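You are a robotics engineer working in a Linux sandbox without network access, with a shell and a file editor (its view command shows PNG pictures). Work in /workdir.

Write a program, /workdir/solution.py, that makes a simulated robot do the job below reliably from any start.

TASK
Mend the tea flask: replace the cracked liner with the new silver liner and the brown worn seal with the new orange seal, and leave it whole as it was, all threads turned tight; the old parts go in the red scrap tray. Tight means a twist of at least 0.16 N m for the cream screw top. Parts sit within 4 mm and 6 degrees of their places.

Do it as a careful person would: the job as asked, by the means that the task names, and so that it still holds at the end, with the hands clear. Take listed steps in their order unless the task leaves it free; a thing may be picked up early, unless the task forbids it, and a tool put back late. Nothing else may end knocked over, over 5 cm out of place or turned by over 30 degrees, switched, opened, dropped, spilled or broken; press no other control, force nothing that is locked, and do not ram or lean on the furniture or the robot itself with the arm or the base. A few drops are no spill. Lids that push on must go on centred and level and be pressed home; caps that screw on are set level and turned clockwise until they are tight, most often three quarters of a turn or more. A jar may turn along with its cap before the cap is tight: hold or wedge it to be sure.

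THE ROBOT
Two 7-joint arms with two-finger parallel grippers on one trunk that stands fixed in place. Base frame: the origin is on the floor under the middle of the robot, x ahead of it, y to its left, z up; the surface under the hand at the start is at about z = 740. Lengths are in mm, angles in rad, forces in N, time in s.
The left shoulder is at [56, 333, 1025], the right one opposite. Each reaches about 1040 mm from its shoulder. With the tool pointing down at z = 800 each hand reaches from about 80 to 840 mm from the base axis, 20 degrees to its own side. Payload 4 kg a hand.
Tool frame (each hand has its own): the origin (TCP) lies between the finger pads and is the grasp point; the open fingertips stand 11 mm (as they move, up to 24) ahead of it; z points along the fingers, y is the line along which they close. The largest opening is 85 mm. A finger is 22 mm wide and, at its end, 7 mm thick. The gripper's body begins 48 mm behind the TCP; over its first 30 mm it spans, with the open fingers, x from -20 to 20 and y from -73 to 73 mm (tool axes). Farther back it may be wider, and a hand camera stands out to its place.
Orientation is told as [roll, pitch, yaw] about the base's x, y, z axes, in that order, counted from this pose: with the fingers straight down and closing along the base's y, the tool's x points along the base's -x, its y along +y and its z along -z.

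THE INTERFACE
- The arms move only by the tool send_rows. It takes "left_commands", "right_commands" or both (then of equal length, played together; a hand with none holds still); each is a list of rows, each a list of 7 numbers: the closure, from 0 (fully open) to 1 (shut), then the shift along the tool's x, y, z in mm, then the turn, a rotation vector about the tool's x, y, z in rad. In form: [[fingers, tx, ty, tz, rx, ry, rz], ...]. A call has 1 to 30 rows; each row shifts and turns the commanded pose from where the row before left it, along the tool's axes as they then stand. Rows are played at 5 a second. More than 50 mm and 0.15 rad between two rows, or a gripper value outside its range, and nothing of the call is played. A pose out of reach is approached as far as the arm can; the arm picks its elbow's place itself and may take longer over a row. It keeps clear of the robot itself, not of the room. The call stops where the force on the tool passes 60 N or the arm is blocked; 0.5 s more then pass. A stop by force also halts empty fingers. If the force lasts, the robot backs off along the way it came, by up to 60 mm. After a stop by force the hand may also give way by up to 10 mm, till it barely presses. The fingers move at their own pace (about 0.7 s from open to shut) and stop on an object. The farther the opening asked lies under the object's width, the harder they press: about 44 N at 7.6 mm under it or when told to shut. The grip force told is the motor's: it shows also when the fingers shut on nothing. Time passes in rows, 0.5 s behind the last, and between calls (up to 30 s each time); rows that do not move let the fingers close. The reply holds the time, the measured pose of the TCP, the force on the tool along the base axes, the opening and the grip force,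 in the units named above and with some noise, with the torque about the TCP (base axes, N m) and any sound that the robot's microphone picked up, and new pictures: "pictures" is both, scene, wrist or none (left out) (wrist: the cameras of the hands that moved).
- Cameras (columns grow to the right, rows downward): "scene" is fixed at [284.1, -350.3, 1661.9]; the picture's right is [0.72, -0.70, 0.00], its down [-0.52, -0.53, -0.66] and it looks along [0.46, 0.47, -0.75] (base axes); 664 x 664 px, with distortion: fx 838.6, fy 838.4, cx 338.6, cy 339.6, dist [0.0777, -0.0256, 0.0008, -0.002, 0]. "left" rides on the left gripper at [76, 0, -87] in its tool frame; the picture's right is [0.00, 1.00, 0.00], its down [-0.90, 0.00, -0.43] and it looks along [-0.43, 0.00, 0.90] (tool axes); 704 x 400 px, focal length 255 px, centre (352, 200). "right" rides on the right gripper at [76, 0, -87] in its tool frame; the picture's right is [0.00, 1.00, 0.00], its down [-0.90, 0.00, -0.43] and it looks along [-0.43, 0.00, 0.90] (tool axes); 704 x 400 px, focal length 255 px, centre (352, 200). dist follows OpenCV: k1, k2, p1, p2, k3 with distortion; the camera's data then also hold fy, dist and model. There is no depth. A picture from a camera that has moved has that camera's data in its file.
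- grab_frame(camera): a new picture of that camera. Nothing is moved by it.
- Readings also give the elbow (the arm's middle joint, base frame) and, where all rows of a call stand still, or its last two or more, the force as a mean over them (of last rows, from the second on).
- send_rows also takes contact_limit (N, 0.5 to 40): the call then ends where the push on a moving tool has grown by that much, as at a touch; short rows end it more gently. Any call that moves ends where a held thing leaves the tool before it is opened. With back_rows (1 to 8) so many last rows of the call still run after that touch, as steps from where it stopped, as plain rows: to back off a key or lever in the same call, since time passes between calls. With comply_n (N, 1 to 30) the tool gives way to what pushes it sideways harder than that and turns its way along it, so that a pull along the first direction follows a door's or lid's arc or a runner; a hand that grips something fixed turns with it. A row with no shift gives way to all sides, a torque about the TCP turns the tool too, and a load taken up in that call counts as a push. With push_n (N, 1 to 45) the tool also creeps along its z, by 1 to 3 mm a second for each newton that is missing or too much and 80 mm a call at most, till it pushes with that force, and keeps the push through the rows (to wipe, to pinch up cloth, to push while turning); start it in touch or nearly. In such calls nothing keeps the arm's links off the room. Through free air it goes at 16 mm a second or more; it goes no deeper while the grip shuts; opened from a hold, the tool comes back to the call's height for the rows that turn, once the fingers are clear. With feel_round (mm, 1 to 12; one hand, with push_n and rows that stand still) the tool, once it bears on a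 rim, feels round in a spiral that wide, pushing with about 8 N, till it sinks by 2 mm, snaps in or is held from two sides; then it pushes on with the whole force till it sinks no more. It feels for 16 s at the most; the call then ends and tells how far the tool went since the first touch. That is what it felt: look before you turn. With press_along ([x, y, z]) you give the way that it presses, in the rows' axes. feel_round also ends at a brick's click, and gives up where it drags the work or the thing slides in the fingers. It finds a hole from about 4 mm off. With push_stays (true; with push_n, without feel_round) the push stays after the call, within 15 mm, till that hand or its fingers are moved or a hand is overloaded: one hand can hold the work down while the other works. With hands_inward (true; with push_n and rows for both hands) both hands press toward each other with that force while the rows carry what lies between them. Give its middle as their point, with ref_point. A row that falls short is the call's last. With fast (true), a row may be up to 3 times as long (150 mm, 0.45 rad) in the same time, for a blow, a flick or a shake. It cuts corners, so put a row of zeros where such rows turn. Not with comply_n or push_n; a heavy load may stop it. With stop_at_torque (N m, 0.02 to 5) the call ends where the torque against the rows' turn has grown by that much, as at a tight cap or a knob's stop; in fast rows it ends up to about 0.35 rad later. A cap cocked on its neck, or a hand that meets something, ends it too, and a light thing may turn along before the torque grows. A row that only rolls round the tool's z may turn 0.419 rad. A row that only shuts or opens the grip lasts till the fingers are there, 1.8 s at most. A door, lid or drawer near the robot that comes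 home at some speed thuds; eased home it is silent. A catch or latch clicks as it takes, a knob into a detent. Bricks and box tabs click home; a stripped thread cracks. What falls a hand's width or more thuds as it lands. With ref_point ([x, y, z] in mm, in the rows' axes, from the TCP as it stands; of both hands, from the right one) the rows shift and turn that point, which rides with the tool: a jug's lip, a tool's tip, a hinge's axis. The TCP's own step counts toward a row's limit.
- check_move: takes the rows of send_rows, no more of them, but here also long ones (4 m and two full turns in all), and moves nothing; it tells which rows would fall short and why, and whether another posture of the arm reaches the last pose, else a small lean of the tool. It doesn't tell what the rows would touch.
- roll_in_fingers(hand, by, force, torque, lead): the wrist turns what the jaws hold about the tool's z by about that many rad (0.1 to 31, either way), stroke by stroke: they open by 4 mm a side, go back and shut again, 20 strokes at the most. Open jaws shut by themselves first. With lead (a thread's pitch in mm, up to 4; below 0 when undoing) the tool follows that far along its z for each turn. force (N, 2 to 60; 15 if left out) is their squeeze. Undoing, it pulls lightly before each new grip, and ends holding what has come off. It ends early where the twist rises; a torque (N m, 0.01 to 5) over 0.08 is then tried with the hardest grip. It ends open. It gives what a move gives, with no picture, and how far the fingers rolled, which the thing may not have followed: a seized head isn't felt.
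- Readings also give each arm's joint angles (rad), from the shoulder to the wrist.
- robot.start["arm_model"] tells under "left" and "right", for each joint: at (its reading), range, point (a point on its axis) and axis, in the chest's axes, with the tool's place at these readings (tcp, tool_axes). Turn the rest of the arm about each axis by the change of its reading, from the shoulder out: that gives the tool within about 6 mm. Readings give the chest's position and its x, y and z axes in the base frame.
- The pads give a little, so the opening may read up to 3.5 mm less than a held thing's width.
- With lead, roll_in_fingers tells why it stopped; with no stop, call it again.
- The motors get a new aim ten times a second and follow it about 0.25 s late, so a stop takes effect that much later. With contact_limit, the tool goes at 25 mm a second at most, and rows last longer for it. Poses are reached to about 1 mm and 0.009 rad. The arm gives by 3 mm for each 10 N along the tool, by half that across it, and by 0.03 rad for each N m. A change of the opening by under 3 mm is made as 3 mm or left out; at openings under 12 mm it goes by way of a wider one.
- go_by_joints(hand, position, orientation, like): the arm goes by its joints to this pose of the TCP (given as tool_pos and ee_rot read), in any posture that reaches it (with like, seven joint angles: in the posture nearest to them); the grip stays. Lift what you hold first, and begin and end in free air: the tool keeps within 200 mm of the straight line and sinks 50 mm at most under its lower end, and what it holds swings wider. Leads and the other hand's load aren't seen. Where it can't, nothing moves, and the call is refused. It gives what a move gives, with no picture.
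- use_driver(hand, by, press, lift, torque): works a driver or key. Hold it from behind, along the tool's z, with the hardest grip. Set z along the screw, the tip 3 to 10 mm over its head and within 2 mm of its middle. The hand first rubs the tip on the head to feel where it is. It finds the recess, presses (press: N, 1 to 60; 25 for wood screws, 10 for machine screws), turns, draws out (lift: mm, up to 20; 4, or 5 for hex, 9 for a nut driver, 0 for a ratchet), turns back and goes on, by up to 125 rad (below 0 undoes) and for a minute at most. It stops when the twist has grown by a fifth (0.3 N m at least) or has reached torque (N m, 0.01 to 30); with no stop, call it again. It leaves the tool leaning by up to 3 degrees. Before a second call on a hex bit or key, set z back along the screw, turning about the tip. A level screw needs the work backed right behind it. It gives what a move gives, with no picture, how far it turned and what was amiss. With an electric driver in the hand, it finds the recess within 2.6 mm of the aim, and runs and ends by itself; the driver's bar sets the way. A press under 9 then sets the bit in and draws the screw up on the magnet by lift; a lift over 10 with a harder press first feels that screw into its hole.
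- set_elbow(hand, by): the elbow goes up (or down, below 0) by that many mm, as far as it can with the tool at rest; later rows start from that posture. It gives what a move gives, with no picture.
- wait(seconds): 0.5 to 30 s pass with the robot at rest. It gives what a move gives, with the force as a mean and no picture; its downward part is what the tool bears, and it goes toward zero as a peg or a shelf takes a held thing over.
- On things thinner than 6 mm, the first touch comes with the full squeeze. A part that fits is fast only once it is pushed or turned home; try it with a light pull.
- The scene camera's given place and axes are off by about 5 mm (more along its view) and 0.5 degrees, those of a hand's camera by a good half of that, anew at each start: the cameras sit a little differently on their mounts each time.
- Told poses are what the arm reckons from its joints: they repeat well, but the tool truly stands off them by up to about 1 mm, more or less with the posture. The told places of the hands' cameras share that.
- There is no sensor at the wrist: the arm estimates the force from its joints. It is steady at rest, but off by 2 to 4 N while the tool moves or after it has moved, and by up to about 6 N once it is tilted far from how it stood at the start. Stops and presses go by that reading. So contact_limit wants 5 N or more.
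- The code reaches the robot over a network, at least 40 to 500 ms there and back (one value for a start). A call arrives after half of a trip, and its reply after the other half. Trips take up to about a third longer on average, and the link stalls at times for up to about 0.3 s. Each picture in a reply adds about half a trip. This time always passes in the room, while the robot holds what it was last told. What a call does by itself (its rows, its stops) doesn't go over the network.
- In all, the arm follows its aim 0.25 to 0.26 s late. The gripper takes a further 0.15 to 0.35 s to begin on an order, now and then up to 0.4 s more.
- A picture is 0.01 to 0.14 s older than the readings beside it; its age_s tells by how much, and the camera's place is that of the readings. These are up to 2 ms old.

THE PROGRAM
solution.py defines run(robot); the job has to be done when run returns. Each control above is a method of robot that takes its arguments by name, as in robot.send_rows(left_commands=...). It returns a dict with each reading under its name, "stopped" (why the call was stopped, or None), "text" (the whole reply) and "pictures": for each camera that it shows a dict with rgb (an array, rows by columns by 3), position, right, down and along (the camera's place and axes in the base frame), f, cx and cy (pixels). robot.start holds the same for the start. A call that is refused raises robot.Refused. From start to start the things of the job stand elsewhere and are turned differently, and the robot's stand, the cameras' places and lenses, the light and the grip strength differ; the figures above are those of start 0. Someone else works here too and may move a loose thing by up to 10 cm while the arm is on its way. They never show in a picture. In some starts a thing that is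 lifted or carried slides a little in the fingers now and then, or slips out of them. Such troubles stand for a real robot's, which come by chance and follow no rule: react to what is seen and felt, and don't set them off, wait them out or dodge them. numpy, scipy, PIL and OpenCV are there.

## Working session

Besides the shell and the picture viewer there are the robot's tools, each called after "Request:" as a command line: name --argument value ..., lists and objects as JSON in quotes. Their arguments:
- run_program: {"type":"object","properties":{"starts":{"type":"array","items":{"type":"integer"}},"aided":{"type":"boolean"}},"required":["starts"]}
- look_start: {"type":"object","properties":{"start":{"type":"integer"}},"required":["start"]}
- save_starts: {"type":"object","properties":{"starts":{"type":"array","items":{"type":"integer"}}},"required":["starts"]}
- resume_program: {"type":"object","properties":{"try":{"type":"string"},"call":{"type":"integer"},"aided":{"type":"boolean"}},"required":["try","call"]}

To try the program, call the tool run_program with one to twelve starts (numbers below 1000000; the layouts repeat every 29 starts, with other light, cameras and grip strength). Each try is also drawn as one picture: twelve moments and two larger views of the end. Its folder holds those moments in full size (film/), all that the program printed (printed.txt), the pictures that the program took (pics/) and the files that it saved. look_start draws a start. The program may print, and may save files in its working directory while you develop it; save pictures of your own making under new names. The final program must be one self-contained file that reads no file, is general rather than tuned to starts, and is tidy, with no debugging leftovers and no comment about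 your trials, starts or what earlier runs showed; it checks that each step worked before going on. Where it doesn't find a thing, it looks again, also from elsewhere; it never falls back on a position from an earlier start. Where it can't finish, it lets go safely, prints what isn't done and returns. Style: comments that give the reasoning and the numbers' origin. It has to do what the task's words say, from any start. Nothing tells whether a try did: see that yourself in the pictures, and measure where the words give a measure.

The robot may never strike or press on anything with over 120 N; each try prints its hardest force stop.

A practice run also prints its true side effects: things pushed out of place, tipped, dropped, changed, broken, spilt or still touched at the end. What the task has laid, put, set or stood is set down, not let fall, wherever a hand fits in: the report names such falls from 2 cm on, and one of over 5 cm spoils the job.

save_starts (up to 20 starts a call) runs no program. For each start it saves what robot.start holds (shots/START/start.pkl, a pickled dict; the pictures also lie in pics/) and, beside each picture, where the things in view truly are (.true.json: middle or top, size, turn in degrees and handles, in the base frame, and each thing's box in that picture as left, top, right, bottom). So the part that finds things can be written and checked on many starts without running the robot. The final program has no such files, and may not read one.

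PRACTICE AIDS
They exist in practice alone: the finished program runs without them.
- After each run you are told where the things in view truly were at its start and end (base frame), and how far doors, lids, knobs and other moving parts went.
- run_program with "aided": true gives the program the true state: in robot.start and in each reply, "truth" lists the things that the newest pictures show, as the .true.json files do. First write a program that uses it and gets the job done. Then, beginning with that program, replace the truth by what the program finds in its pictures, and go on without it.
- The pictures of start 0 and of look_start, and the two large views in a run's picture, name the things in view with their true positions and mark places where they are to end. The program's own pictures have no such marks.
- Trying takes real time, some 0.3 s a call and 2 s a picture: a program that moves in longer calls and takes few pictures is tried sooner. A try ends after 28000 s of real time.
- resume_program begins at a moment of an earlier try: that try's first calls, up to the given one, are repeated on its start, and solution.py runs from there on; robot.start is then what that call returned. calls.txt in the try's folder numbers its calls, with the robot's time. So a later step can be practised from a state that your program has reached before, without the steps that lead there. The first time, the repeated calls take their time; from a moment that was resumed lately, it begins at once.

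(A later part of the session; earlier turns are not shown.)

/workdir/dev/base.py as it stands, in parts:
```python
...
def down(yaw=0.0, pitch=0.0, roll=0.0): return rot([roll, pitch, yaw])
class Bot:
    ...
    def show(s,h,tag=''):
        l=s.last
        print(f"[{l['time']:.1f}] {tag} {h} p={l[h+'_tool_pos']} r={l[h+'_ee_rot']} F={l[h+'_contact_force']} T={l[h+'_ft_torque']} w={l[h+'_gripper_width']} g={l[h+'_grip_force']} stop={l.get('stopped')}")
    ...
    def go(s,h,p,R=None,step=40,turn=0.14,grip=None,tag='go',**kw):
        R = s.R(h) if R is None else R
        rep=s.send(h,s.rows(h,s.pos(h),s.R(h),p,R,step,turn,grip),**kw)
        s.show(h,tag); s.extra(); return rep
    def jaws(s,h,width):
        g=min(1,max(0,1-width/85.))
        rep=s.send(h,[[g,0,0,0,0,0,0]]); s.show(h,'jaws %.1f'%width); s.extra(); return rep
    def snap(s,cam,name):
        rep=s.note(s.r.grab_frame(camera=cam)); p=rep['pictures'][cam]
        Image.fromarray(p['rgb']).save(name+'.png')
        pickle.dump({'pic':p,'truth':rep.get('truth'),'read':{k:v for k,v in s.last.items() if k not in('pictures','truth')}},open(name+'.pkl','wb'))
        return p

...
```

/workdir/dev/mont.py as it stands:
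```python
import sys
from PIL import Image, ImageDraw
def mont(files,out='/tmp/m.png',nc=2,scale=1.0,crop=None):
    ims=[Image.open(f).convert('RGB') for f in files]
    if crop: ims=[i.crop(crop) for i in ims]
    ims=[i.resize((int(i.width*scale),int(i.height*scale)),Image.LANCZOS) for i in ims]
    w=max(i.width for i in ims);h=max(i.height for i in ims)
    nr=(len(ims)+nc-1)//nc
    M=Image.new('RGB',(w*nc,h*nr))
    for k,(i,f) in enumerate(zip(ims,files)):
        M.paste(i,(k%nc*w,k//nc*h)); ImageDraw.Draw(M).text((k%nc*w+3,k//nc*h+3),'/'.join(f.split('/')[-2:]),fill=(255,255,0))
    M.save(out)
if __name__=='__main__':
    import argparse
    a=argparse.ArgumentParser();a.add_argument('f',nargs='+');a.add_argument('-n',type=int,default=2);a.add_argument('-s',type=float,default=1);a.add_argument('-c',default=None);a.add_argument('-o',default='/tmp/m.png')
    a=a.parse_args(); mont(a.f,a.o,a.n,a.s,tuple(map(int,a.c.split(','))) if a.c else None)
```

Request:
resume_program --try "006_start0" --call 23 --aided true

```text
start 0: the program ran to its end; ended at 61 s after 24 calls; force stops 0; side effects: fl cup is still touched; fl jacket is still touched; picture: runs/007_start0/film.png
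truly, at the start (base frame, mm): teal tea flask middle [668.0, 236.0, 811.0], turned -89.0 degrees; new silver liner middle [636.0, 442.0, 829.0], turned 170.0 degrees; new orange seal middle [703.0, 546.0, 756.0], turned -133.0 degrees; teal flask cup middle [668.0, 260.0, 947.0], turned -89.0 degrees; cream screw top middle [668.0, 260.0, 903.0], turned -89.0 degrees; scrap top [699.0, -73.0, 753.0], turned -92.0 degrees
truly, at the end (base frame, mm): teal tea flask middle [419.0, 56.0, 803.0], turned -90.0 degrees; new silver liner middle [636.0, 442.0, 829.0], turned 170.0 degrees; new orange seal middle [703.0, 546.0, 756.0], turned -133.0 degrees; teal flask cup middle [420.0, 80.0, 938.0], turned 117.0 degrees; cream screw top middle [419.0, 81.0, 894.0], turned -90.0 degrees; scrap top [699.0, -73.0, 753.0], turned -92.0 degrees; red scrap tray middle [699.0, -73.0, 764.0], turned -92.0 degrees; grey painted board middle [712.0, 231.0, 744.0], turned -92.0 degrees
None
[52.6] turn left p=[419.4, 80.0, 952.4] r=[0.0, 0.0, 1.496] F=[-0.4, 0.8, 0.2] T=[-0.28, -0.18, 0.11] w=58.0 g=43.3 stop=None
[52.6]  right p=[419.3, -3.3, 825.9] r=[-0.009, 1.224, -1.578] F=[-1.0, -1.5, -3.1] T=[0.46, -0.37, 0.2] w=13.7 g=43.3 stop=None
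[53.7] turn left p=[419.5, 79.9, 952.4] r=[0.0, 0.002, 1.796] F=[-0.2, 0.1, 0.3] T=[-0.1, -0.06, -0.08] w=58.0 g=43.3 stop=None
[53.7]  right p=[419.3, -3.3, 825.9] r=[-0.009, 1.224, -1.578] F=[-0.9, -1.4, -3.2] T=[0.49, -0.32, 0.16] w=13.7 g=44.2 stop=None
[54.7] turn left p=[420.2, 80.3, 952.7] r=[0.002, 0.001, 2.103] F=[0.3, -1.4, 2.1] T=[-0.08, -0.04, -0.07] w=58.0 g=44.0 stop=None
[54.7]  right p=[419.3, -3.3, 825.9] r=[-0.009, 1.222, -1.578] F=[-1.0, -1.3, -3.3] T=[0.5, -0.27, 0.3] w=13.7 g=43.8 stop=None
[55.8] turn left p=[420.1, 80.3, 952.7] r=[0.001, 0.002, 2.4] F=[1.1, -1.0, 1.2] T=[-0.11, 0.1, 0.01] w=58.0 g=43.9 stop=None
[55.8]  right p=[419.3, -3.3, 825.9] r=[-0.009, 1.222, -1.578] F=[-0.6, -1.1, -3.2] T=[0.46, -0.41, 0.23] w=13.7 g=43.6 stop=None
[56.8] turn left p=[420.2, 80.4, 952.8] r=[0.004, 0.002, 2.704] F=[0.6, -0.9, 1.3] T=[-0.04, 0.05, 0.12] w=58.0 g=43.3 stop=None
[56.8]  right p=[419.3, -3.3, 825.9] r=[-0.009, 1.224, -1.578] F=[-0.6, -1.3, -3.1] T=[0.47, -0.44, 0.26] w=13.7 g=43.5 stop=None
[58.0] turn left p=[419.4, 79.7, 952.6] r=[0.003, 0.001, 2.995] F=[0.9, -2.5, 0.6] T=[0.11, 0.02, 0.0] w=58.0 g=43.1 stop=None
[58.0]  right p=[419.3, -3.3, 825.9] r=[-0.009, 1.222, -1.578] F=[-0.5, -0.8, -3.2] T=[0.51, -0.36, 0.25] w=13.7 g=43.1 stop=None
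[59.0] turn left p=[419.8, 79.8, 952.7] r=[0.004, 0.002, -2.988] F=[0.0, -0.4, 0.7] T=[-0.33, -0.21, 0.01] w=58.0 g=43.6 stop=None
[59.0]  right p=[419.3, -3.3, 825.9] r=[-0.009, 1.222, -1.578] F=[-0.4, -0.8, -3.2] T=[0.47, -0.42, 0.26] w=13.7 g=43.5 stop=None
[60.0] turn left p=[420.2, 80.4, 952.8] r=[0.005, 0.0, -2.684] F=[-1.9, -1.2, 0.4] T=[-0.08, -0.48, 0.0] w=58.0 g=43.2 stop=None
[60.0]  right p=[419.3, -3.4, 825.9] r=[-0.009, 1.224, -1.578] F=[-0.8, -1.5, -2.9] T=[0.47, -0.33, 0.23] w=13.7 g=43.6 stop=None
{'name': 'teal flask cup', 'centre': [420.0, 80.0, 938.0], 'size': [58.0, 58.0, 46.0], 'yaw': 117.0, 'tilt': 1, 'foot_top_z': [915.0, 962.0]} {'name': 'cream screw top', 'centre': [419.0, 81.0, 894.0], 'size': [101.0, 101.0, 85.0], 'yaw': -90.0, 'tilt': 0, 'foot_top_z': [852.0, 937.0]} {'name': 'teal tea flask', 'centre': [419.0, 56.0, 803.0], 'size': [142.0, 94.0, 125.0], 'yaw': -90.0, 'tilt': 0, 'foot_top_z': [740.0, 865.0]}
```

```bash
cd /workdir; cat > dev/p.sh <<'EOF'
#!/bin/bash
cd /workdir; cat $(ls -d runs/* | sort -V | tail -1)/printed.txt | cut -c1-${1:-200}
EOF
chmod +x dev/p.sh; dev/p.sh | head -24; cat runs/007_start0/calls.txt | tail -26 | head -12
```

```text
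[36.8] go left p=[419.6, 80.2, 1000.0] r=[0.0, 0.001, 0.0] F=[-0.4, -2.2, -0.3] T=[-0.04, -0.12, 0.03] w=85.2 g=0.0 stop=None
[38.3] go left p=[419.6, 80.0, 952.5] r=[0.0, 0.001, 0.002] F=[1.3, -0.6, 2.1] T=[-0.18, 0.06, -0.12] w=85.2 g=0.1 stop=None
[40.4] jaws 0.0 left p=[419.3, 80.1, 952.5] r=[0.0, 0.001, 0.0] F=[1.2, -0.6, 2.1] T=[-0.19, 0.04, -0.09] w=58.0 g=42.7 stop=None
[41.6] wait left p=[419.3, 80.1, 952.5] r=[0.0, 0.001, 0.0] F=[1.2, -0.5, 2.1] T=[-0.2, 0.03, -0.11] w=58.0 g=43.0 stop=None
[41.6] wait right p=[419.2, -3.3, 825.9] r=[-0.011, 1.224, -1.58] F=[-0.6, -1.3, -3.1] T=[0.48, -0.42, 0.25] w=13.7 g=43.7 stop=None
[43.3] pull left p=[419.5, 80.3, 953.1] r=[0.0, 0.001, 0.0] F=[0.2, -1.0, 2.1] T=[-0.1, -0.11, -0.14] w=58.0 g=43.4 stop=None
[43.3]  right p=[419.2, -3.3, 825.9] r=[-0.011, 1.224, -1.58] F=[-1.3, -1.8, -2.9] T=[0.5, -0.29, 0.27] w=13.7 g=43.7 stop=None
[44.5] pull left p=[419.6, 80.3, 955.3] r=[0.0, 0.001, 0.002] F=[0.3, -1.9, 0.8] T=[-0.01, -0.11, -0.2] w=58.0 g=43.7 stop=None
[44.5]  right p=[419.2, -3.3, 825.9] r=[-0.011, 1.224, -1.58] F=[-1.3, -1.8, -2.8] T=[0.48, -0.32, 0.24] w=13.7 g=44.2 stop=None
[45.8] pull left p=[419.3, 80.0, 956.2] r=[0.0, 0.001, 0.002] F=[-0.1, -0.9, 0.1] T=[-0.14, -0.14, -0.2] w=58.0 g=43.5 stop=None
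[45.8]  right p=[419.2, -3.3, 825.9] r=[-0.011, 1.224, -1.58] F=[-0.6, -1.3, -3.1] T=[0.5, -0.37, 0.33] w=13.7 g=43.8 stop=None
[47.4] back left p=[419.3, 80.2, 952.3] r=[0.0, 0.001, 0.0] F=[0.0, -1.3, 1.2] T=[-0.12, -0.17, -0.16] w=58.0 g=42.8 stop=None
[47.4]  right p=[419.3, -3.3, 825.9] r=[-0.009, 1.224, -1.578] F=[-1.3, -1.2, -3.3] T=[0.5, -0.37, 0.19] w=13.7 g=43.7 stop=None
[48.5] turn left p=[419.9, 80.5, 952.5] r=[-0.002, 0.0, 0.298] F=[-1.3, -1.0, -0.3] T=[-0.28, -0.35, -0.12] w=58.0 g=43.1 stop=None
[48.5]  right p=[419.3, -3.3, 825.9] r=[-0.009, 1.222, -1.578] F=[-0.9, -1.0, -3.4] T=[0.55, -0.32, 0.29] w=13.7 g=43.9 stop=None
[49.5] turn left p=[419.7, 80.3, 952.5] r=[-0.002, 0.0, 0.602] F=[0.2, 0.1, 1.3] T=[-0.41, -0.09, 0.04] w=58.0 g=43.7 stop=None
[49.5]  right p=[419.3, -3.3, 825.9] r=[-0.009, 1.222, -1.578] F=[-0.5, -0.5, -3.4] T=[0.52, -0.42, 0.28] w=13.7 g=43.7 stop=None
[50.5] turn left p=[419.6, 80.4, 952.5] r=[0.0, 0.0, 0.897] F=[-0.4, -1.7, 2.2] T=[-0.06, -0.25, 0.06] w=58.0 g=43.8 stop=None
[50.5]  right p=[419.3, -3.3, 825.9] r=[-0.009, 1.224, -1.578] F=[-1.1, -1.1, -3.2] T=[0.49, -0.33, 0.24] w=13.7 g=43.6 stop=None
[51.6] turn left p=[419.4, 79.6, 952.3] r=[-0.002, 0.0, 1.197] F=[-1.1, 0.3, -0.8] T=[-0.36, -0.29, -0.01] w=58.0 g=43.1 stop=None
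[51.6]  right p=[419.3, -3.3, 825.9] r=[-0.009, 1.222, -1.578] F=[-0.9, -1.1, -3.2] T=[0.49, -0.3, 0.28] w=13.7 g=43.9 stop=None
[52.6] turn left p=[419.4, 80.0, 952.4] r=[0.0, 0.0, 1.496] F=[-0.4, 0.8, 0.2] T=[-0.28, -0.18, 0.11] w=58.0 g=43.3 stop=None
[52.6]  right p=[419.3, -3.3, 825.9] r=[-0.009, 1.224, -1.578] F=[-1.0, -1.5, -3.1] T=[0.46, -0.37, 0.2] w=13.7 g=43.3 stop=None
[53.7] turn left p=[419.5, 79.9, 952.4] r=[0.0, 0.002, 1.796] F=[-0.2, 0.1, 0.3] T=[-0.1, -0.06, -0.08] w=58.0 g=43.3 stop=None
22 33.7 s send_rows
23 34.9 s wait
24 36.8 s send_rows
25 38.3 s send_rows
26 40.4 s send_rows
27 41.6 s wait
28 41.8 s grab_frame
29 43.3 s send_rows
30 44.5 s send_rows
31 45.8 s send_rows
32 45.9 s grab_frame
33 47.4 s send_rows
```

```bash
cd /workdir; cat > solution.py <<'EOF'
import sys, os
sys.path.insert(0,'/workdir/dev')
from base import *
def run(robot):
    b=Bot(robot)
    W=np.array([419.5,80.5])
    b.go('left',[*W,1010],step=10)
    b.snap('left','cup_up')
    P=np.array([370,420.])
    b.go('left',[*P,1010],down(0.8))
    b.go('left',[*P,790])
    b.go('left',[*P,770],step=4,contact_limit=6)
    b.jaws('left',85)
    b.go('left',[*P,850])
    b.snap('left','cup_down')
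    b.go('left',[*P,1010])
    b.go('left',[*W,1010],down(0))
    b.snap('left','stop_top')
    b.go('left',[W[0],W[1]+200,1010],down(-0.0))
    b.go('left',[W[0],W[1]+60,945],down(-math.pi/2+2*math.pi-0.0,-1.1)) if 0 else None
    b.go('left',[W[0],W[1]+200,1010],down(1.5))
    b.go('left',[W[0],W[1]+70,1005],down(math.pi/2,1.1),tag='sideview')
    b.snap('left','stop_side')
    b.snap('right','stop_r')
    for t in b.truth.values(): print(t)
EOF
```

```text
(no output)
```

Request:
resume_program --try "007_start0" --call 27 --aided true

```text
start 0: the program ran to its end; ended at 66 s after 16 calls; force stops 0; side effects: fl jacket is still touched; picture: runs/008_start0/film.png
truly, at the start (base frame, mm): teal tea flask middle [668.0, 236.0, 811.0], turned -89.0 degrees; new silver liner middle [636.0, 442.0, 829.0], turned 170.0 degrees; new orange seal middle [703.0, 546.0, 756.0], turned -133.0 degrees; teal flask cup middle [668.0, 260.0, 947.0], turned -89.0 degrees; cream screw top middle [668.0, 260.0, 903.0], turned -89.0 degrees; scrap top [699.0, -73.0, 753.0], turned -92.0 degrees
truly, at the end (base frame, mm): teal tea flask middle [419.0, 56.0, 802.0], turned -90.0 degrees; new silver liner middle [636.0, 442.0, 829.0], turned 170.0 degrees; new orange seal middle [703.0, 546.0, 756.0], turned -133.0 degrees; cream screw top middle [419.0, 80.0, 894.0], turned -90.0 degrees; black stopper middle [419.0, 80.0, 934.0], turned -90.0 degrees; scrap top [699.0, -73.0, 753.0], turned -92.0 degrees; red scrap tray middle [699.0, -73.0, 764.0], turned -92.0 degrees; grey painted board middle [712.0, 231.0, 744.0], turned -92.0 degrees
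.01, 0.01] w=58.0 g=43.5 stop=stopped in row 5 (left hand): the force on the tool changed by as much as was asked; the commanded pose now lies on the row's line, as far along as the tool got
     | stopped in row 5 (left hand): the force on the tool changed by as much as was asked; the commanded pose now lies on the row's line, as far along as the tool got
[51.8] jaws 85.0 left p=[370.4, 420.0, 777.3] r=[0.0, 0.0, 0.795] F=[0.5, -0.2, 1.6] T=[-0.25, -0.02, 0.02] w=85.2 g=0.0 stop=None
[53.1] go left p=[370.4, 420.5, 850.0] r=[0.0, -0.002, 0.795] F=[-1.1, -0.6, 0.5] T=[-0.35, -0.29, -0.06] w=85.2 g=0.0 stop=None
[55.1] go left p=[370.3, 420.1, 1010.0] r=[0.0, -0.002, 0.795] F=[0.3, -0.4, 0.4] T=[-0.32, -0.03, 0.1] w=85.2 g=0.0 stop=None
[57.8] go left p=[420.7, 80.9, 1009.6] r=[0.0, 0.0, 0.003] F=[0.5, -1.1, -0.3] T=[-0.07, -0.14, 0.07] w=85.2 g=0.1 stop=None
[60.0] go left p=[419.9, 281.4, 1010.7] r=[0.0, 0.0, 0.005] F=[-0.8, -1.7, 0.9] T=[0.09, -0.41, -0.09] w=85.2 g=0.2 stop=None
[63.1] go left p=[419.7, 281.0, 1010.4] r=[0.0, 0.0, 1.503] F=[0.3, 0.1, 1.2] T=[-0.38, -0.1, -0.03] w=85.2 g=0.0 stop=None
[65.5] sideview left p=[421.0, 151.2, 1005.1] r=[-0.002, 1.103, 1.573] F=[-0.6, -0.9, -0.4] T=[0.18, 0.03, 0.26] w=85.2 g=0.1 stop=None
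{'name': 'teal tea flask', 'centre': [419.0, 56.0, 803.0], 'size': [142.0, 94.0, 125.0], 'yaw': -90.0, 'tilt': 0, 'foot_top_z': [740.0, 865.0]}
{'name': 'new silver liner', 'centre': [636.0, 442.0, 829.0], 'size': [76.0, 76.0, 160.0], 'yaw': 170.0, 'tilt': 0, 'foot_top_z': [749.0, 909.0]}
{'name': 'new orange seal', 'centre': [703.0, 546.0, 756.0], 'size': [51.0, 51.0, 14.0], 'yaw': -133.0, 'tilt': 0, 'foot_top_z': [749.0, 763.0]}
{'name': 'teal flask cup', 'centre': [370.0, 419.0, 763.0], 'size': [58.0, 58.0, 46.0], 'yaw': -44.0, 'tilt': 0, 'foot_top_z': [740.0, 786.0]}
{'name': 'cream screw top', 'centre': [419.0, 80.0, 894.0], 'size': [101.0, 101.0, 85.0], 'yaw': -90.0, 'tilt': 0, 'foot_top_z': [852.0, 937.0]}
{'name': 'scrap', 'top': [699.0, -73.0, 753.0], 'size': [134.0, 204.0], 'yaw': -92.0}
{'name': 'red scrap tray', 'centre': [699.0, -73.0, 764.0], 'size': [140.0, 210.0, 30.0], 'yaw': -92.0, 'tilt': 0, 'foot_top_z': [749.0, 779.0]}
{'name': 'grey painted board', 'centre': [712.0, 231.0, 744.0], 'size': [800.0, 280.0, 9.0], 'yaw': -92.0, 'tilt': 0, 'foot_top_z': [740.0, 749.0]}
{'name': 'black stopper', 'centre': [419.0, 80.0, 934.0], 'size': [38.0, 38.0, 34.0], 'yaw': -90.0, 'tilt': 0, 'foot_top_z': [917.0, 951.0]}
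```

```bash
cd /workdir; cd $(ls -d runs/* | tail -1); tail -12 calls.txt; python3 ../../dev/mont.py cup_up.png cup_down.png stop_top.png stop_side.png stop_r.png
```

```text
32 50.4 s send_rows
33 51.8 s send_rows
34 53.1 s send_rows
35 53.2 s grab_frame
36 55.1 s send_rows
37 57.8 s send_rows
38 57.9 s grab_frame
39 60.0 s send_rows
40 63.1 s send_rows
41 65.5 s send_rows
42 65.7 s grab_frame
43 66.1 s grab_frame
```

View /tmp/m.png

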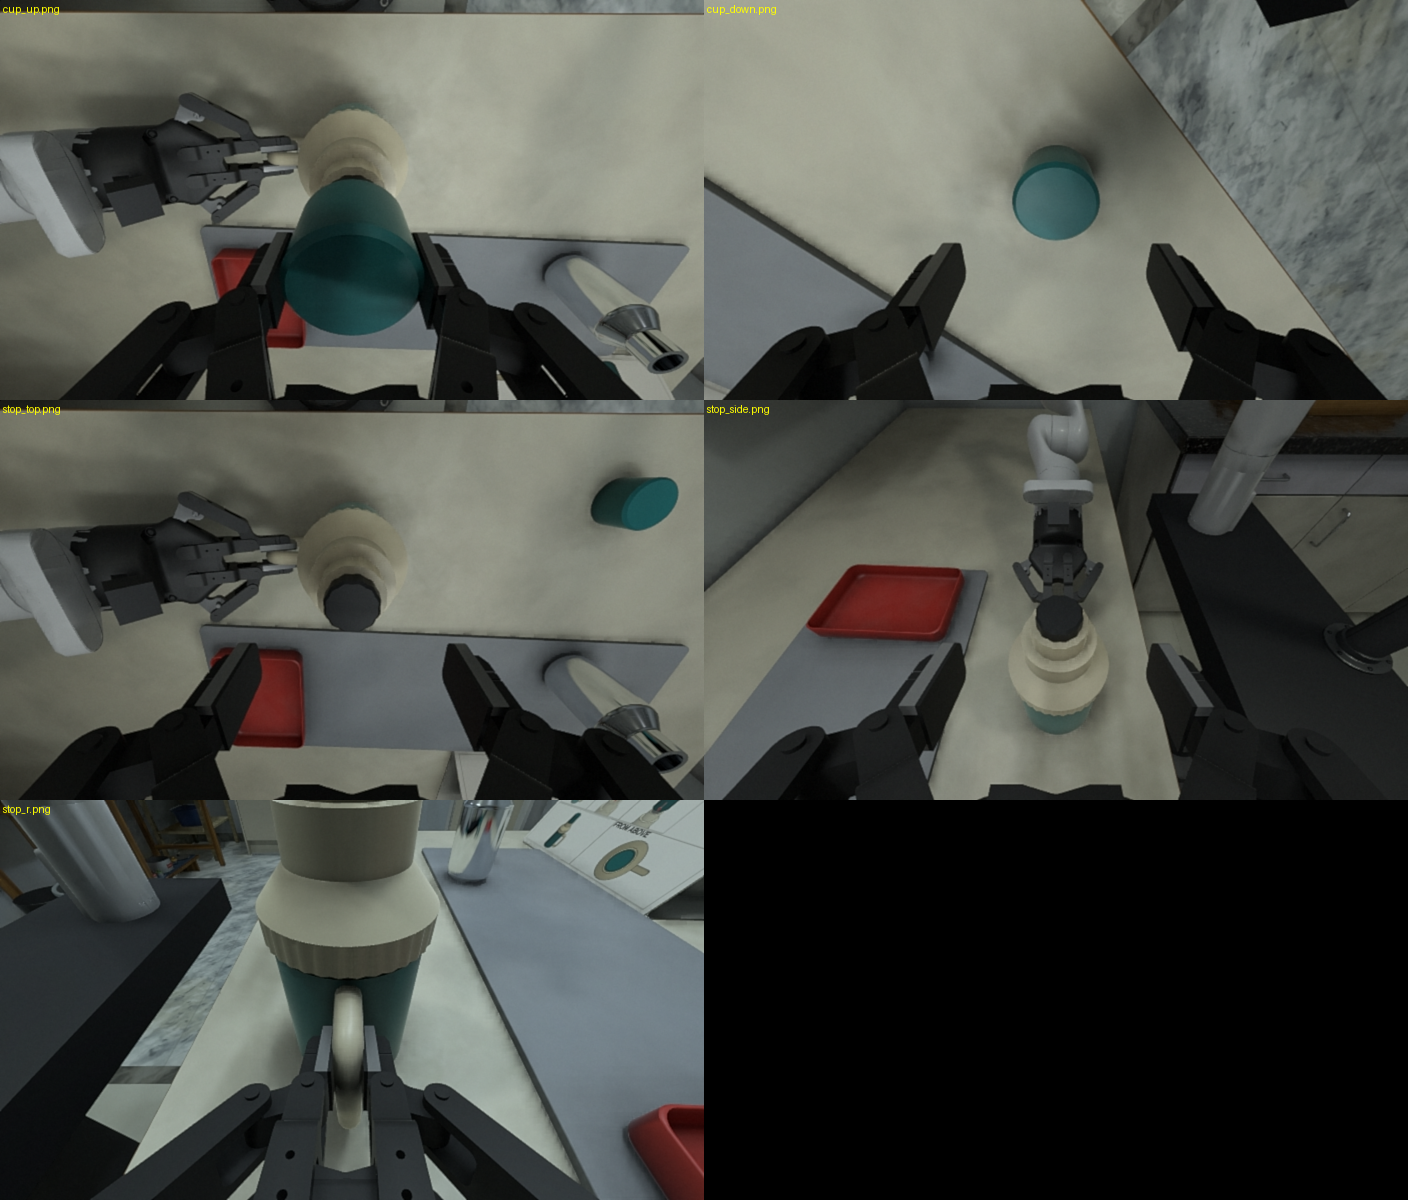

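```bash
cd /workdir; cat > solution.py <<'EOF'
import sys, os
sys.path.insert(0,'/workdir/dev')
from base import *
def run(robot):
    b=Bot(robot)
    W=np.array([419.5,80.3])
    b.go('left',[*W,1000],down(0.0),grip=0.3)
    b.go('left',[*W,962],step=20)
    b.jaws('left',0)
    b.wait()
    b.snap('left','c0')
    for i in range(4):
        b.raw('left',[[0,0,-1.5,0,0,0],[0]*6,[0]*6],'pull'); b.show('right')
        if b.last['left_contact_force'][2]<-8: break
    b.snap('left','c1')
    print(b.truth['black stopper'],b.truth['cream screw top'],b.truth['teal tea flask'])
EOF
```

```text
(no output)
```

Request:
resume_program --try "008_start0" --call 37 --aided true

```text
start 0: the program ran to its end; ended at 69 s after 10 calls; force stops 0; side effects: fl stopper is still touched; fl jacket is still touched; picture: runs/009_start0/film.png
truly, at the start (base frame, mm): teal tea flask middle [668.0, 236.0, 811.0], turned -89.0 degrees; new silver liner middle [636.0, 442.0, 829.0], turned 170.0 degrees; new orange seal middle [703.0, 546.0, 756.0], turned -133.0 degrees; teal flask cup middle [668.0, 260.0, 947.0], turned -89.0 degrees; cream screw top middle [668.0, 260.0, 903.0], turned -89.0 degrees; scrap top [699.0, -73.0, 753.0], turned -92.0 degrees
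truly, at the end (base frame, mm): teal tea flask middle [419.0, 57.0, 805.0], turned -90.0 degrees; new silver liner middle [636.0, 442.0, 829.0], turned 170.0 degrees; new orange seal middle [703.0, 546.0, 756.0], turned -133.0 degrees; teal flask cup middle [370.0, 419.0, 763.0], turned -44.0 degrees; cream screw top middle [419.0, 81.0, 897.0], turned -90.0 degrees; black stopper middle [419.0, 81.0, 937.0], turned -90.0 degrees; scrap top [699.0, -73.0, 753.0], turned -92.0 degrees; red scrap tray middle [699.0, -73.0, 764.0], turned -92.0 degrees; grey painted board middle [712.0, 231.0, 744.0], turned -92.0 degrees
[59.3] go left p=[419.9, 80.3, 1000.6] r=[0.0, -0.001, 0.003] F=[0.9, -0.2, 0.7] T=[-0.25, -0.05, 0.17] w=59.1 g=0.0 stop=None
[60.6] go left p=[419.4, 81.0, 962.6] r=[0.0, 0.0, 0.003] F=[0.9, -1.2, 0.5] T=[-0.15, 0.0, 0.06] w=59.1 g=0.1 stop=None
[62.0] jaws 0.0 left p=[419.9, 80.9, 963.1] r=[0.0, -0.001, 0.003] F=[0.9, -0.3, -0.4] T=[-0.33, -0.02, 0.07] w=38.0 g=44.3 stop=None
[63.2] wait left p=[419.9, 80.9, 963.1] r=[0.0, -0.001, 0.003] F=[0.8, -0.3, -0.3] T=[-0.33, -0.03, 0.08] w=38.0 g=43.8 stop=None
[63.2] wait right p=[419.1, -3.7, 826.1] r=[-0.009, 1.222, -1.578] F=[-0.6, -2.0, -3.7] T=[0.53, -0.38, 0.28] w=13.7 g=44.0 stop=None
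[64.9] pull left p=[419.9, 80.8, 963.0] r=[0.0, -0.001, 0.003] F=[0.9, -0.5, -3.4] T=[-0.35, -0.03, 0.08] w=38.0 g=43.9 stop=None
[64.9]  right p=[419.1, -3.7, 826.2] r=[-0.009, 1.222, -1.578] F=[-0.9, -2.1, -3.6] T=[0.52, -0.29, 0.25] w=13.7 g=43.6 stop=None
[66.1] pull left p=[419.6, 80.9, 963.7] r=[0.002, -0.001, 0.003] F=[0.9, -1.0, -6.3] T=[-0.32, -0.05, 0.1] w=38.0 g=44.0 stop=None
[66.1]  right p=[419.1, -3.4, 826.6] r=[-0.01, 1.224, -1.58] F=[-1.2, -1.3, -1.9] T=[0.54, -0.32, 0.17] w=13.7 g=43.9 stop=None
[67.4] pull left p=[420.0, 80.8, 964.4] r=[0.003, -0.002, 0.003] F=[0.1, -0.6, -7.7] T=[-0.29, -0.15, 0.09] w=38.0 g=44.0 stop=None
[67.4]  right p=[419.1, -3.2, 827.3] r=[-0.01, 1.225, -1.58] F=[-0.7, -2.0, -1.1] T=[0.73, -0.26, 0.22] w=13.7 g=43.8 stop=None
[68.6] pull left p=[419.7, 80.8, 965.6] r=[0.005, -0.002, 0.003] F=[0.7, -2.5, -9.3] T=[0.02, 0.0, 0.01] w=38.0 g=43.8 stop=None
[68.6]  right p=[419.1, -2.8, 827.9] r=[-0.01, 1.229, -1.58] F=[-1.2, -0.1, 1.4] T=[0.51, -0.34, 0.24] w=13.7 g=44.2 stop=None
{'name': 'black stopper', 'centre': [419.0, 81.0, 937.0], 'size': [38.0, 38.0, 34.0], 'yaw': -90.0, 'tilt': 0, 'foot_top_z': [920.0, 954.0]} {'name': 'cream screw top', 'centre': [419.0, 81.0, 897.0], 'size': [101.0, 101.0, 85.0], 'yaw': -90.0, 'tilt': 0, 'foot_top_z': [854.0, 940.0]} {'name': 'teal tea flask', 'centre': [419.0, 57.0, 805.0], 'size': [142.0, 94.0, 125.0], 'yaw': -90.0, 'tilt': 0, 'foot_top_z': [742.0, 868.0]}
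```

```bash
cd /workdir; tail -11 runs/009_start0/calls.txt; cat > solution.py <<'EOF'
import sys, os
sys.path.insert(0,'/workdir/dev')
from base import *
def run(robot):
    b=Bot(robot)
    for i in range(10):
        b.raw('left',[[0,0,0,0,0,-0.15]]*(1 if i<4 else 3)+[[0]*6]*2,'turn'); b.show('right')
    b.snap('left','c1')
    print(b.truth['black stopper'],b.truth['cream screw top'],b.truth['teal tea flask'])
EOF
```

```text
37 57.8 s send_rows
38 59.3 s send_rows
39 60.6 s send_rows
40 62.0 s send_rows
41 63.2 s wait
42 63.4 s grab_frame
43 64.9 s send_rows
44 66.1 s send_rows
45 67.4 s send_rows
46 68.6 s send_rows
47 68.7 s grab_frame
```

Request:
resume_program --try "009_start0" --call 41 --aided true

```text
start 0: the program ran to its end; ended at 78 s after 11 calls; force stops 0; side effects: fl stopper is still touched; fl jacket is still touched; picture: runs/010_start0/film.png
truly, at the start (base frame, mm): teal tea flask middle [668.0, 236.0, 811.0], turned -89.0 degrees; new silver liner middle [636.0, 442.0, 829.0], turned 170.0 degrees; new orange seal middle [703.0, 546.0, 756.0], turned -133.0 degrees; teal flask cup middle [668.0, 260.0, 947.0], turned -89.0 degrees; cream screw top middle [668.0, 260.0, 903.0], turned -89.0 degrees; scrap top [699.0, -73.0, 753.0], turned -92.0 degrees
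truly, at the end (base frame, mm): teal tea flask middle [419.0, 56.0, 803.0], turned -90.0 degrees; new silver liner middle [636.0, 442.0, 829.0], turned 170.0 degrees; new orange seal middle [703.0, 546.0, 756.0], turned -133.0 degrees; teal flask cup middle [370.0, 419.0, 763.0], turned -44.0 degrees; cream screw top middle [419.0, 80.0, 897.0], turned 83.0 degrees; black stopper middle [420.0, 80.0, 936.0], turned 99.0 degrees; scrap top [699.0, -73.0, 753.0], turned -92.0 degrees; red scrap tray middle [699.0, -73.0, 764.0], turned -92.0 degrees; grey painted board middle [712.0, 231.0, 744.0], turned -92.0 degrees
] turn left p=[419.6, 80.7, 963.2] r=[0.0, -0.002, 0.447] F=[-2.1, -0.6, 3.7] T=[-0.03, -0.28, 0.01] w=38.0 g=43.6 stop=None
[67.0]  right p=[419.2, -3.6, 825.9] r=[-0.009, 1.222, -1.578] F=[-0.9, -2.8, -2.9] T=[0.49, -0.37, 0.07] w=13.7 g=42.9 stop=None
[68.2] turn left p=[419.8, 80.7, 963.3] r=[0.002, -0.002, 0.6] F=[-2.8, 0.2, 3.7] T=[-0.18, -0.23, -0.01] w=38.0 g=43.7 stop=None
[68.2]  right p=[419.2, -3.6, 825.9] r=[-0.01, 1.223, -1.58] F=[-0.6, -2.9, -2.8] T=[0.53, -0.25, 0.11] w=13.7 g=43.9 stop=None
[69.8] turn left p=[420.1, 81.0, 963.8] r=[0.004, -0.002, 1.047] F=[-2.5, 0.1, 3.2] T=[0.01, -0.15, 0.01] w=38.0 g=43.7 stop=None
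[69.8]  right p=[419.3, -3.7, 825.9] r=[-0.015, 1.224, -1.585] F=[-0.1, -2.9, -3.0] T=[0.66, -0.18, 0.13] w=13.7 g=43.9 stop=None
[71.5] turn left p=[419.8, 81.1, 964.1] r=[0.002, -0.002, 1.499] F=[-0.8, 0.7, 4.8] T=[-0.12, 0.04, 0.02] w=38.0 g=43.6 stop=None
[71.5]  right p=[419.3, -3.6, 825.9] r=[-0.015, 1.224, -1.585] F=[-0.2, -3.0, -3.2] T=[0.71, -0.15, 0.16] w=13.7 g=43.7 stop=None
[73.1] turn left p=[419.6, 81.1, 964.1] r=[0.002, -0.002, 1.949] F=[-3.2, -0.1, 5.8] T=[0.2, -0.26, -0.08] w=38.0 g=44.3 stop=None
[73.1]  right p=[419.4, -3.7, 825.9] r=[-0.018, 1.224, -1.588] F=[1.0, -2.2, -3.3] T=[0.67, -0.11, 0.22] w=13.7 g=43.4 stop=None
[74.8] turn left p=[419.5, 80.9, 964.4] r=[0.0, -0.001, 2.396] F=[-4.5, -0.3, 5.0] T=[0.19, -0.45, -0.04] w=38.0 g=43.9 stop=None
[74.8]  right p=[419.4, -3.7, 825.9] r=[-0.019, 1.224, -1.59] F=[-1.0, -2.4, -3.2] T=[0.68, -0.2, 0.03] w=13.7 g=43.8 stop=None
[76.4] turn left p=[419.3, 80.7, 964.9] r=[0.0, -0.002, 2.845] F=[0.1, 1.2, 6.9] T=[-0.28, 0.17, 0.19] w=38.0 g=43.9 stop=None
[76.4]  right p=[419.4, -3.6, 826.0] r=[-0.016, 1.223, -1.587] F=[-1.4, -2.1, -3.0] T=[0.6, -0.27, -0.05] w=13.7 g=43.2 stop=None
[78.1] turn left p=[419.2, 80.4, 965.2] r=[-0.002, -0.002, -2.985] F=[-3.0, -0.9, 6.6] T=[0.07, -0.36, 0.05] w=38.0 g=43.6 stop=None
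[78.1]  right p=[419.4, -3.6, 826.0] r=[-0.014, 1.224, -1.585] F=[-0.8, -2.8, -3.1] T=[0.63, -0.27, -0.03] w=13.7 g=43.5 stop=None
{'name': 'black stopper', 'centre': [420.0, 80.0, 936.0], 'size': [38.0, 38.0, 34.0], 'yaw': 99.0, 'tilt': 0, 'foot_top_z': [919.0, 953.0]} {'name': 'cream screw top', 'centre': [419.0, 80.0, 897.0], 'size': [101.0, 101.0, 85.0], 'yaw': 83.0, 'tilt': 0, 'foot_top_z': [854.0, 939.0]} {'name': 'teal tea flask', 'centre': [419.0, 56.0, 803.0], 'size': [142.0, 94.0, 125.0], 'yaw': -90.0, 'tilt': 0, 'foot_top_z': [740.0, 865.0]}
```

```bash
cd /workdir; cat >> dev/base.py <<'EOF'
def _tr(s,*names):
    for n in names:
        for k,t in s.truth.items():
            if n in k: print('       T',k,t.get('centre',t.get('top')),t['size'],'yaw',t['yaw'],'tilt',t.get('tilt'),t.get('foot_top_z'))
Bot.tr=_tr
EOF
cat > solution.py <<'EOF'
import sys, os
sys.path.insert(0,'/workdir/dev')
from base import *
def run(robot):
    b=Bot(robot)
    W=np.array([419.5,80.3])
    b.go('left',[*W,1000],down(-0.8))
    b.go('left',[*W,740+180],step=20)
    b.jaws('left',0)
    b.wait()
    b.snap('left','c0')
    for i in range(11):
        b.raw('left',[[0,0,-4*0.15/6.28,0,0,-0.15]]*4+[[0]*6]*2,'turn'); b.tr('cream')
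    b.snap('left','c1');b.snap('right','c2')
    for i in range(4):
        b.raw('left',[[0,0,-1.5,0,0,0],[0]*6,[0]*6],'pull'); b.tr('cream','tea flask')
        if b.last['left_contact_force'][2]<-8: break
EOF
```

```text
(no output)
```

Request:
resume_program --try "008_start0" --call 37 --aided true

```text
start 0: the program ran to its end; ended at 90 s after 21 calls; force stops 0; side effects: fl shoulder is still touched; fl jacket is still touched; picture: runs/011_start0/film.png
truly, at the start (base frame, mm): teal tea flask middle [668.0, 236.0, 811.0], turned -89.0 degrees; new silver liner middle [636.0, 442.0, 829.0], turned 170.0 degrees; new orange seal middle [703.0, 546.0, 756.0], turned -133.0 degrees; teal flask cup middle [668.0, 260.0, 947.0], turned -89.0 degrees; cream screw top middle [668.0, 260.0, 903.0], turned -89.0 degrees; scrap top [699.0, -73.0, 753.0], turned -92.0 degrees
truly, at the end (base frame, mm): teal tea flask middle [419.0, 57.0, 804.0], turned -90.0 degrees; new silver liner middle [636.0, 442.0, 829.0], turned 170.0 degrees; new orange seal middle [703.0, 546.0, 756.0], turned -133.0 degrees; cream screw top middle [419.0, 81.0, 900.0], turned -72.0 degrees; black stopper middle [419.0, 80.0, 940.0], turned -72.0 degrees; scrap top [699.0, -73.0, 753.0], turned -92.0 degrees; red scrap tray middle [699.0, -73.0, 764.0], turned -92.0 degrees; grey painted board middle [712.0, 231.0, 744.0], turned -92.0 degrees
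-0.05] w=66.0 g=43.4 stop=None
       T cream screw top [420.0, 80.0, 897.0] [101.0, 101.0, 85.0] yaw 82.0 tilt 0 [854.0, 939.0]
[76.1] turn left p=[419.5, 80.7, 923.3] r=[0.0, -0.002, 2.801] F=[-1.5, -1.6, 0.2] T=[0.04, 0.12, 0.02] w=66.0 g=43.6 stop=None
       T cream screw top [420.0, 80.0, 897.0] [101.0, 101.0, 85.0] yaw 117.0 tilt 0 [854.0, 940.0]
[78.0] turn left p=[419.9, 80.3, 923.8] r=[-0.004, -0.004, -2.885] F=[-2.3, -0.2, 1.2] T=[0.1, -0.17, 0.04] w=66.0 g=43.8 stop=None
       T cream screw top [420.0, 80.0, 897.0] [101.0, 101.0, 85.0] yaw 151.0 tilt 0 [855.0, 940.0]
[79.8] turn left p=[419.8, 80.5, 924.1] r=[-0.002, -0.002, -2.286] F=[-2.6, -3.2, 0.6] T=[-0.1, -0.32, 0.1] w=66.0 g=43.8 stop=None
       T cream screw top [420.0, 81.0, 898.0] [101.0, 101.0, 85.0] yaw -175.0 tilt 0 [855.0, 941.0]
[81.7] turn left p=[419.7, 80.3, 924.4] r=[0.0, -0.002, -1.682] F=[-2.2, -2.9, 1.2] T=[-0.02, -0.54, 0.24] w=66.0 g=43.9 stop=None
       T cream screw top [420.0, 81.0, 898.0] [101.0, 101.0, 85.0] yaw -140.0 tilt 0 [855.0, 941.0]
[83.5] turn left p=[420.1, 80.3, 924.6] r=[0.0, -0.004, -1.082] F=[-0.6, 1.5, 0.2] T=[-0.71, -0.04, -0.01] w=66.0 g=43.5 stop=None
       T cream screw top [420.0, 81.0, 898.0] [101.0, 101.0, 85.0] yaw -106.0 tilt 0 [856.0, 941.0]
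[85.3] turn left p=[420.3, 80.4, 925.0] r=[0.002, -0.003, -0.485] F=[-0.3, -2.0, -0.9] T=[0.07, -0.25, 0.01] w=66.0 g=43.6 stop=None
       T cream screw top [420.0, 81.0, 899.0] [101.0, 101.0, 85.0] yaw -72.0 tilt 0 [856.0, 941.0]
[87.4] pull left p=[420.2, 80.4, 925.0] r=[0.0, -0.002, -0.487] F=[-0.6, -1.2, -3.4] T=[0.01, -0.31, 0.06] w=66.0 g=43.4 stop=None
       T cream screw top [419.0, 81.0, 899.0] [101.0, 101.0, 85.0] yaw -72.0 tilt 0 [856.0, 941.0]
       T teal tea flask [419.0, 56.0, 803.0] [142.0, 94.0, 125.0] yaw -90.0 tilt 0 [740.0, 865.0]
[88.7] pull left p=[420.0, 80.3, 926.0] r=[0.003, -0.002, -0.487] F=[0.5, -2.3, -7.8] T=[0.08, -0.13, -0.01] w=66.0 g=43.0 stop=None
       T cream screw top [419.0, 80.0, 900.0] [101.0, 101.0, 85.0] yaw -72.0 tilt 0 [857.0, 942.0]
       T teal tea flask [419.0, 57.0, 803.0] [142.0, 94.0, 125.0] yaw -90.0 tilt 0 [741.0, 866.0]
[89.9] pull left p=[420.0, 80.6, 926.8] r=[0.003, -0.002, -0.485] F=[0.8, -2.6, -9.2] T=[0.13, -0.25, 0.06] w=66.0 g=43.5 stop=None
       T cream screw top [419.0, 81.0, 900.0] [101.0, 101.0, 85.0] yaw -72.0 tilt 0 [858.0, 943.0]
       T teal tea flask [419.0, 57.0, 804.0] [142.0, 94.0, 125.0] yaw -90.0 tilt 0 [741.0, 867.0]
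```

```bash
cd /workdir; dev/p.sh | head -24; tail -8 runs/011_start0/calls.txt
```

```text
[59.8] go left p=[419.7, 80.5, 1000.8] r=[0.003, -0.002, -0.803] F=[1.3, -1.1, 0.0] T=[-0.05, -0.06, -0.05] w=85.2 g=0.0 stop=None
[61.5] go left p=[420.2, 80.6, 920.0] r=[0.004, -0.001, -0.801] F=[0.8, 0.0, 0.0] T=[-0.32, 0.03, 0.17] w=85.2 g=0.2 stop=None
[63.4] jaws 0.0 left p=[419.6, 80.1, 920.7] r=[0.002, -0.003, -0.801] F=[0.6, -0.6, 0.2] T=[-0.48, -0.02, 0.21] w=66.0 g=43.4 stop=None
[64.6] wait left p=[419.6, 80.1, 920.6] r=[0.002, -0.003, -0.801] F=[0.7, -0.5, 0.1] T=[-0.34, 0.01, 0.13] w=66.0 g=42.9 stop=None
[64.6] wait right p=[419.2, -3.7, 826.1] r=[-0.009, 1.224, -1.578] F=[-1.7, -2.0, -3.8] T=[0.51, -0.61, 0.12] w=13.7 g=43.8 stop=None
[66.9] turn left p=[419.7, 80.5, 921.0] r=[0.002, -0.002, -0.201] F=[-1.4, 0.2, 1.4] T=[-0.15, -0.2, 0.07] w=66.0 g=43.6 stop=None
       T cream screw top [419.0, 80.0, 895.0] [101.0, 101.0, 85.0] yaw -55.0 tilt 0 [852.0, 937.0]
[68.8] turn left p=[420.1, 81.1, 921.5] r=[0.002, 0.0, 0.4] F=[-0.2, -0.7, 0.1] T=[0.09, 0.04, 0.07] w=66.0 g=43.9 stop=None
       T cream screw top [419.0, 80.0, 895.0] [101.0, 101.0, 85.0] yaw -21.0 tilt 0 [853.0, 938.0]
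[70.6] turn left p=[419.9, 81.1, 922.0] r=[0.002, -0.004, 1.002] F=[-0.3, 1.2, -0.5] T=[-0.26, 0.09, -0.11] w=66.0 g=43.7 stop=None
       T cream screw top [419.0, 80.0, 896.0] [101.0, 101.0, 85.0] yaw 14.0 tilt 0 [853.0, 938.0]
[72.4] turn left p=[420.0, 81.0, 922.6] r=[0.003, -0.001, 1.6] F=[-1.9, 0.4, 1.9] T=[-0.21, -0.07, -0.05] w=66.0 g=43.6 stop=None
       T cream screw top [420.0, 80.0, 896.0] [101.0, 101.0, 85.0] yaw 48.0 tilt 0 [853.0, 939.0]
[74.3] turn left p=[419.8, 81.0, 923.0] r=[0.001, -0.003, 2.199] F=[-1.8, 0.4, 0.3] T=[-0.17, -0.48, -0.05] w=66.0 g=43.4 stop=None
       T cream screw top [420.0, 80.0, 897.0] [101.0, 101.0, 85.0] yaw 82.0 tilt 0 [854.0, 939.0]
[76.1] turn left p=[419.5, 80.7, 923.3] r=[0.0, -0.002, 2.801] F=[-1.5, -1.6, 0.2] T=[0.04, 0.12, 0.02] w=66.0 g=43.6 stop=None
       T cream screw top [420.0, 80.0, 897.0] [101.0, 101.0, 85.0] yaw 117.0 tilt 0 [854.0, 940.0]
[78.0] turn left p=[419.9, 80.3, 923.8] r=[-0.004, -0.004, -2.885] F=[-2.3, -0.2, 1.2] T=[0.1, -0.17, 0.04] w=66.0 g=43.8 stop=None
       T cream screw top [420.0, 80.0, 897.0] [101.0, 101.0, 85.0] yaw 151.0 tilt 0 [855.0, 940.0]
[79.8] turn left p=[419.8, 80.5, 924.1] r=[-0.002, -0.002, -2.286] F=[-2.6, -3.2, 0.6] T=[-0.1, -0.32, 0.1] w=66.0 g=43.8 stop=None
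       T cream screw top [420.0, 81.0, 898.0] [101.0, 101.0, 85.0] yaw -175.0 tilt 0 [855.0, 941.0]
[81.7] turn left p=[419.7, 80.3, 924.4] r=[0.0, -0.002, -1.682] F=[-2.2, -2.9, 1.2] T=[-0.02, -0.54, 0.24] w=66.0 g=43.9 stop=None
       T cream screw top [420.0, 81.0, 898.0] [101.0, 101.0, 85.0] yaw -140.0 tilt 0 [855.0, 941.0]
[83.5] turn left p=[420.1, 80.3, 924.6] r=[0.0, -0.004, -1.082] F=[-0.6, 1.5, 0.2] T=[-0.71, -0.04, -0.01] w=66.0 g=43.5 stop=None
51 81.7 s send_rows
52 83.5 s send_rows
53 85.3 s send_rows
54 85.5 s grab_frame
55 85.9 s grab_frame
56 87.4 s send_rows
57 88.7 s send_rows
58 89.9 s send_rows
```

```bash
cd /workdir; cat > solution.py <<'EOF'
import sys, os
sys.path.insert(0,'/workdir/dev')
from base import *
def run(robot):
    b=Bot(robot)
    W=np.array([419.8,80.3])
    b.jaws('left',85)
    b.raw('left',[[0,0,0,0,0,0.4]]*16,'back')
    b.go('left',[*W,924.5],down(-0.8))
    b.jaws('left',0)
    b.raw('left',[[0,0,-2,0,0,0],[0]*6,[0]*6],'pull')
    for i in range(11):
        b.raw('left',[[0,0,-4*0.15/6.28,0,0,-0.15]]*4+[[0]*6]*2,'turn'); b.tr('cream')
    for i in range(4):
        b.raw('left',[[0,0,-1.5,0,0,0],[0]*6,[0]*6],'pull'); b.tr('cream','tea flask')
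        if b.last['left_contact_force'][2]<-8: break
    b.snap('left','c1');b.snap('right','c2')
EOF
```

```text
(no output)
```

Request:
resume_program --try "011_start0" --call 53 --aided true

```text
start 0: the program ran to its end; ended at 123 s after 22 calls; force stops 0; side effects: fl shoulder is still touched; fl jacket is still touched; picture: runs/012_start0/film.png
truly, at the start (base frame, mm): teal tea flask middle [668.0, 236.0, 811.0], turned -89.0 degrees; new silver liner middle [636.0, 442.0, 829.0], turned 170.0 degrees; new orange seal middle [703.0, 546.0, 756.0], turned -133.0 degrees; teal flask cup middle [668.0, 260.0, 947.0], turned -89.0 degrees; cream screw top middle [668.0, 260.0, 903.0], turned -89.0 degrees; scrap top [699.0, -73.0, 753.0], turned -92.0 degrees
truly, at the end (base frame, mm): teal tea flask middle [420.0, 56.0, 802.0], turned -90.0 degrees; new silver liner middle [636.0, 442.0, 829.0], turned 170.0 degrees; new orange seal middle [703.0, 546.0, 756.0], turned -133.0 degrees; cream screw top middle [419.0, 81.0, 910.0], turned -54.0 degrees; black stopper middle [419.0, 81.0, 949.0], turned -54.0 degrees; scrap top [699.0, -73.0, 753.0], turned -92.0 degrees; red scrap tray middle [699.0, -73.0, 764.0], turned -92.0 degrees; grey painted board middle [712.0, 231.0, 744.0], turned -92.0 degrees
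 0 [858.0, 944.0]
[110.3] turn left p=[419.8, 81.0, 928.4] r=[-0.003, 0.0, -2.885] F=[-1.0, 0.6, -2.4] T=[-0.21, -0.21, 0.07] w=66.0 g=43.6 stop=None
       T cream screw top [420.0, 81.0, 901.0] [101.0, 101.0, 85.0] yaw 169.0 tilt 0 [859.0, 944.0]
[112.1] turn left p=[420.2, 81.1, 929.0] r=[-0.002, 0.0, -2.287] F=[-0.9, -1.7, -3.2] T=[-0.36, -0.13, 0.13] w=66.0 g=42.5 stop=None
       T cream screw top [420.0, 81.0, 902.0] [101.0, 101.0, 85.0] yaw -157.0 tilt 0 [859.0, 944.0]
[114.0] turn left p=[420.6, 81.2, 929.5] r=[-0.001, 0.0, -1.683] F=[-0.8, -2.4, -3.1] T=[-0.15, -0.11, -0.05] w=66.0 g=43.1 stop=None
       T cream screw top [420.0, 81.0, 902.0] [101.0, 101.0, 85.0] yaw -122.0 tilt 0 [860.0, 945.0]
[115.8] turn left p=[420.6, 80.7, 931.1] r=[0.0, 0.0, -1.082] F=[-1.4, -0.4, -1.4] T=[-0.28, -0.22, 0.11] w=66.0 g=43.5 stop=None
       T cream screw top [420.0, 81.0, 904.0] [101.0, 101.0, 85.0] yaw -88.0 tilt 0 [861.0, 947.0]
[117.7] turn left p=[420.2, 81.0, 930.6] r=[-0.002, 0.0, -0.485] F=[0.7, 0.3, -1.4] T=[-0.39, 0.01, -0.08] w=66.0 g=43.1 stop=None
       T cream screw top [420.0, 81.0, 903.0] [101.0, 101.0, 85.0] yaw -54.0 tilt 0 [861.0, 946.0]
[119.0] pull left p=[420.1, 81.1, 932.3] r=[-0.002, 0.0, -0.485] F=[0.0, -0.4, -1.5] T=[-0.23, -0.04, -0.07] w=66.0 g=43.3 stop=None
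       T cream screw top [420.0, 81.0, 905.0] [101.0, 101.0, 85.0] yaw -54.0 tilt 0 [863.0, 948.0]
       T teal tea flask [420.0, 56.0, 802.0] [142.0, 94.0, 125.0] yaw -90.0 tilt 0 [740.0, 865.0]
[120.2] pull left p=[420.1, 81.1, 934.1] r=[-0.002, -0.002, -0.485] F=[0.1, -0.6, -0.7] T=[-0.15, -0.1, -0.04] w=66.0 g=43.1 stop=None
       T cream screw top [420.0, 81.0, 907.0] [101.0, 101.0, 85.0] yaw -54.0 tilt 0 [864.0, 950.0]
       T teal tea flask [420.0, 56.0, 803.0] [142.0, 94.0, 125.0] yaw -90.0 tilt 0 [740.0, 865.0]
[121.5] pull left p=[420.1, 81.4, 935.5] r=[-0.002, -0.002, -0.485] F=[0.0, -0.3, -1.1] T=[-0.26, -0.13, -0.05] w=66.0 g=43.4 stop=None
       T cream screw top [420.0, 81.0, 908.0] [101.0, 101.0, 85.0] yaw -54.0 tilt 0 [866.0, 951.0]
       T teal tea flask [420.0, 56.0, 803.0] [142.0, 94.0, 125.0] yaw -90.0 tilt 0 [740.0, 865.0]
[122.7] pull left p=[419.9, 80.9, 936.8] r=[-0.002, -0.002, -0.485] F=[0.7, -1.1, -2.3] T=[-0.16, 0.0, 0.06] w=66.0 g=43.3 stop=None
       T cream screw top [419.0, 81.0, 910.0] [101.0, 101.0, 85.0] yaw -54.0 tilt 0 [867.0, 952.0]
       T teal tea flask [420.0, 56.0, 802.0] [142.0, 94.0, 125.0] yaw -90.0 tilt 0 [740.0, 865.0]
```

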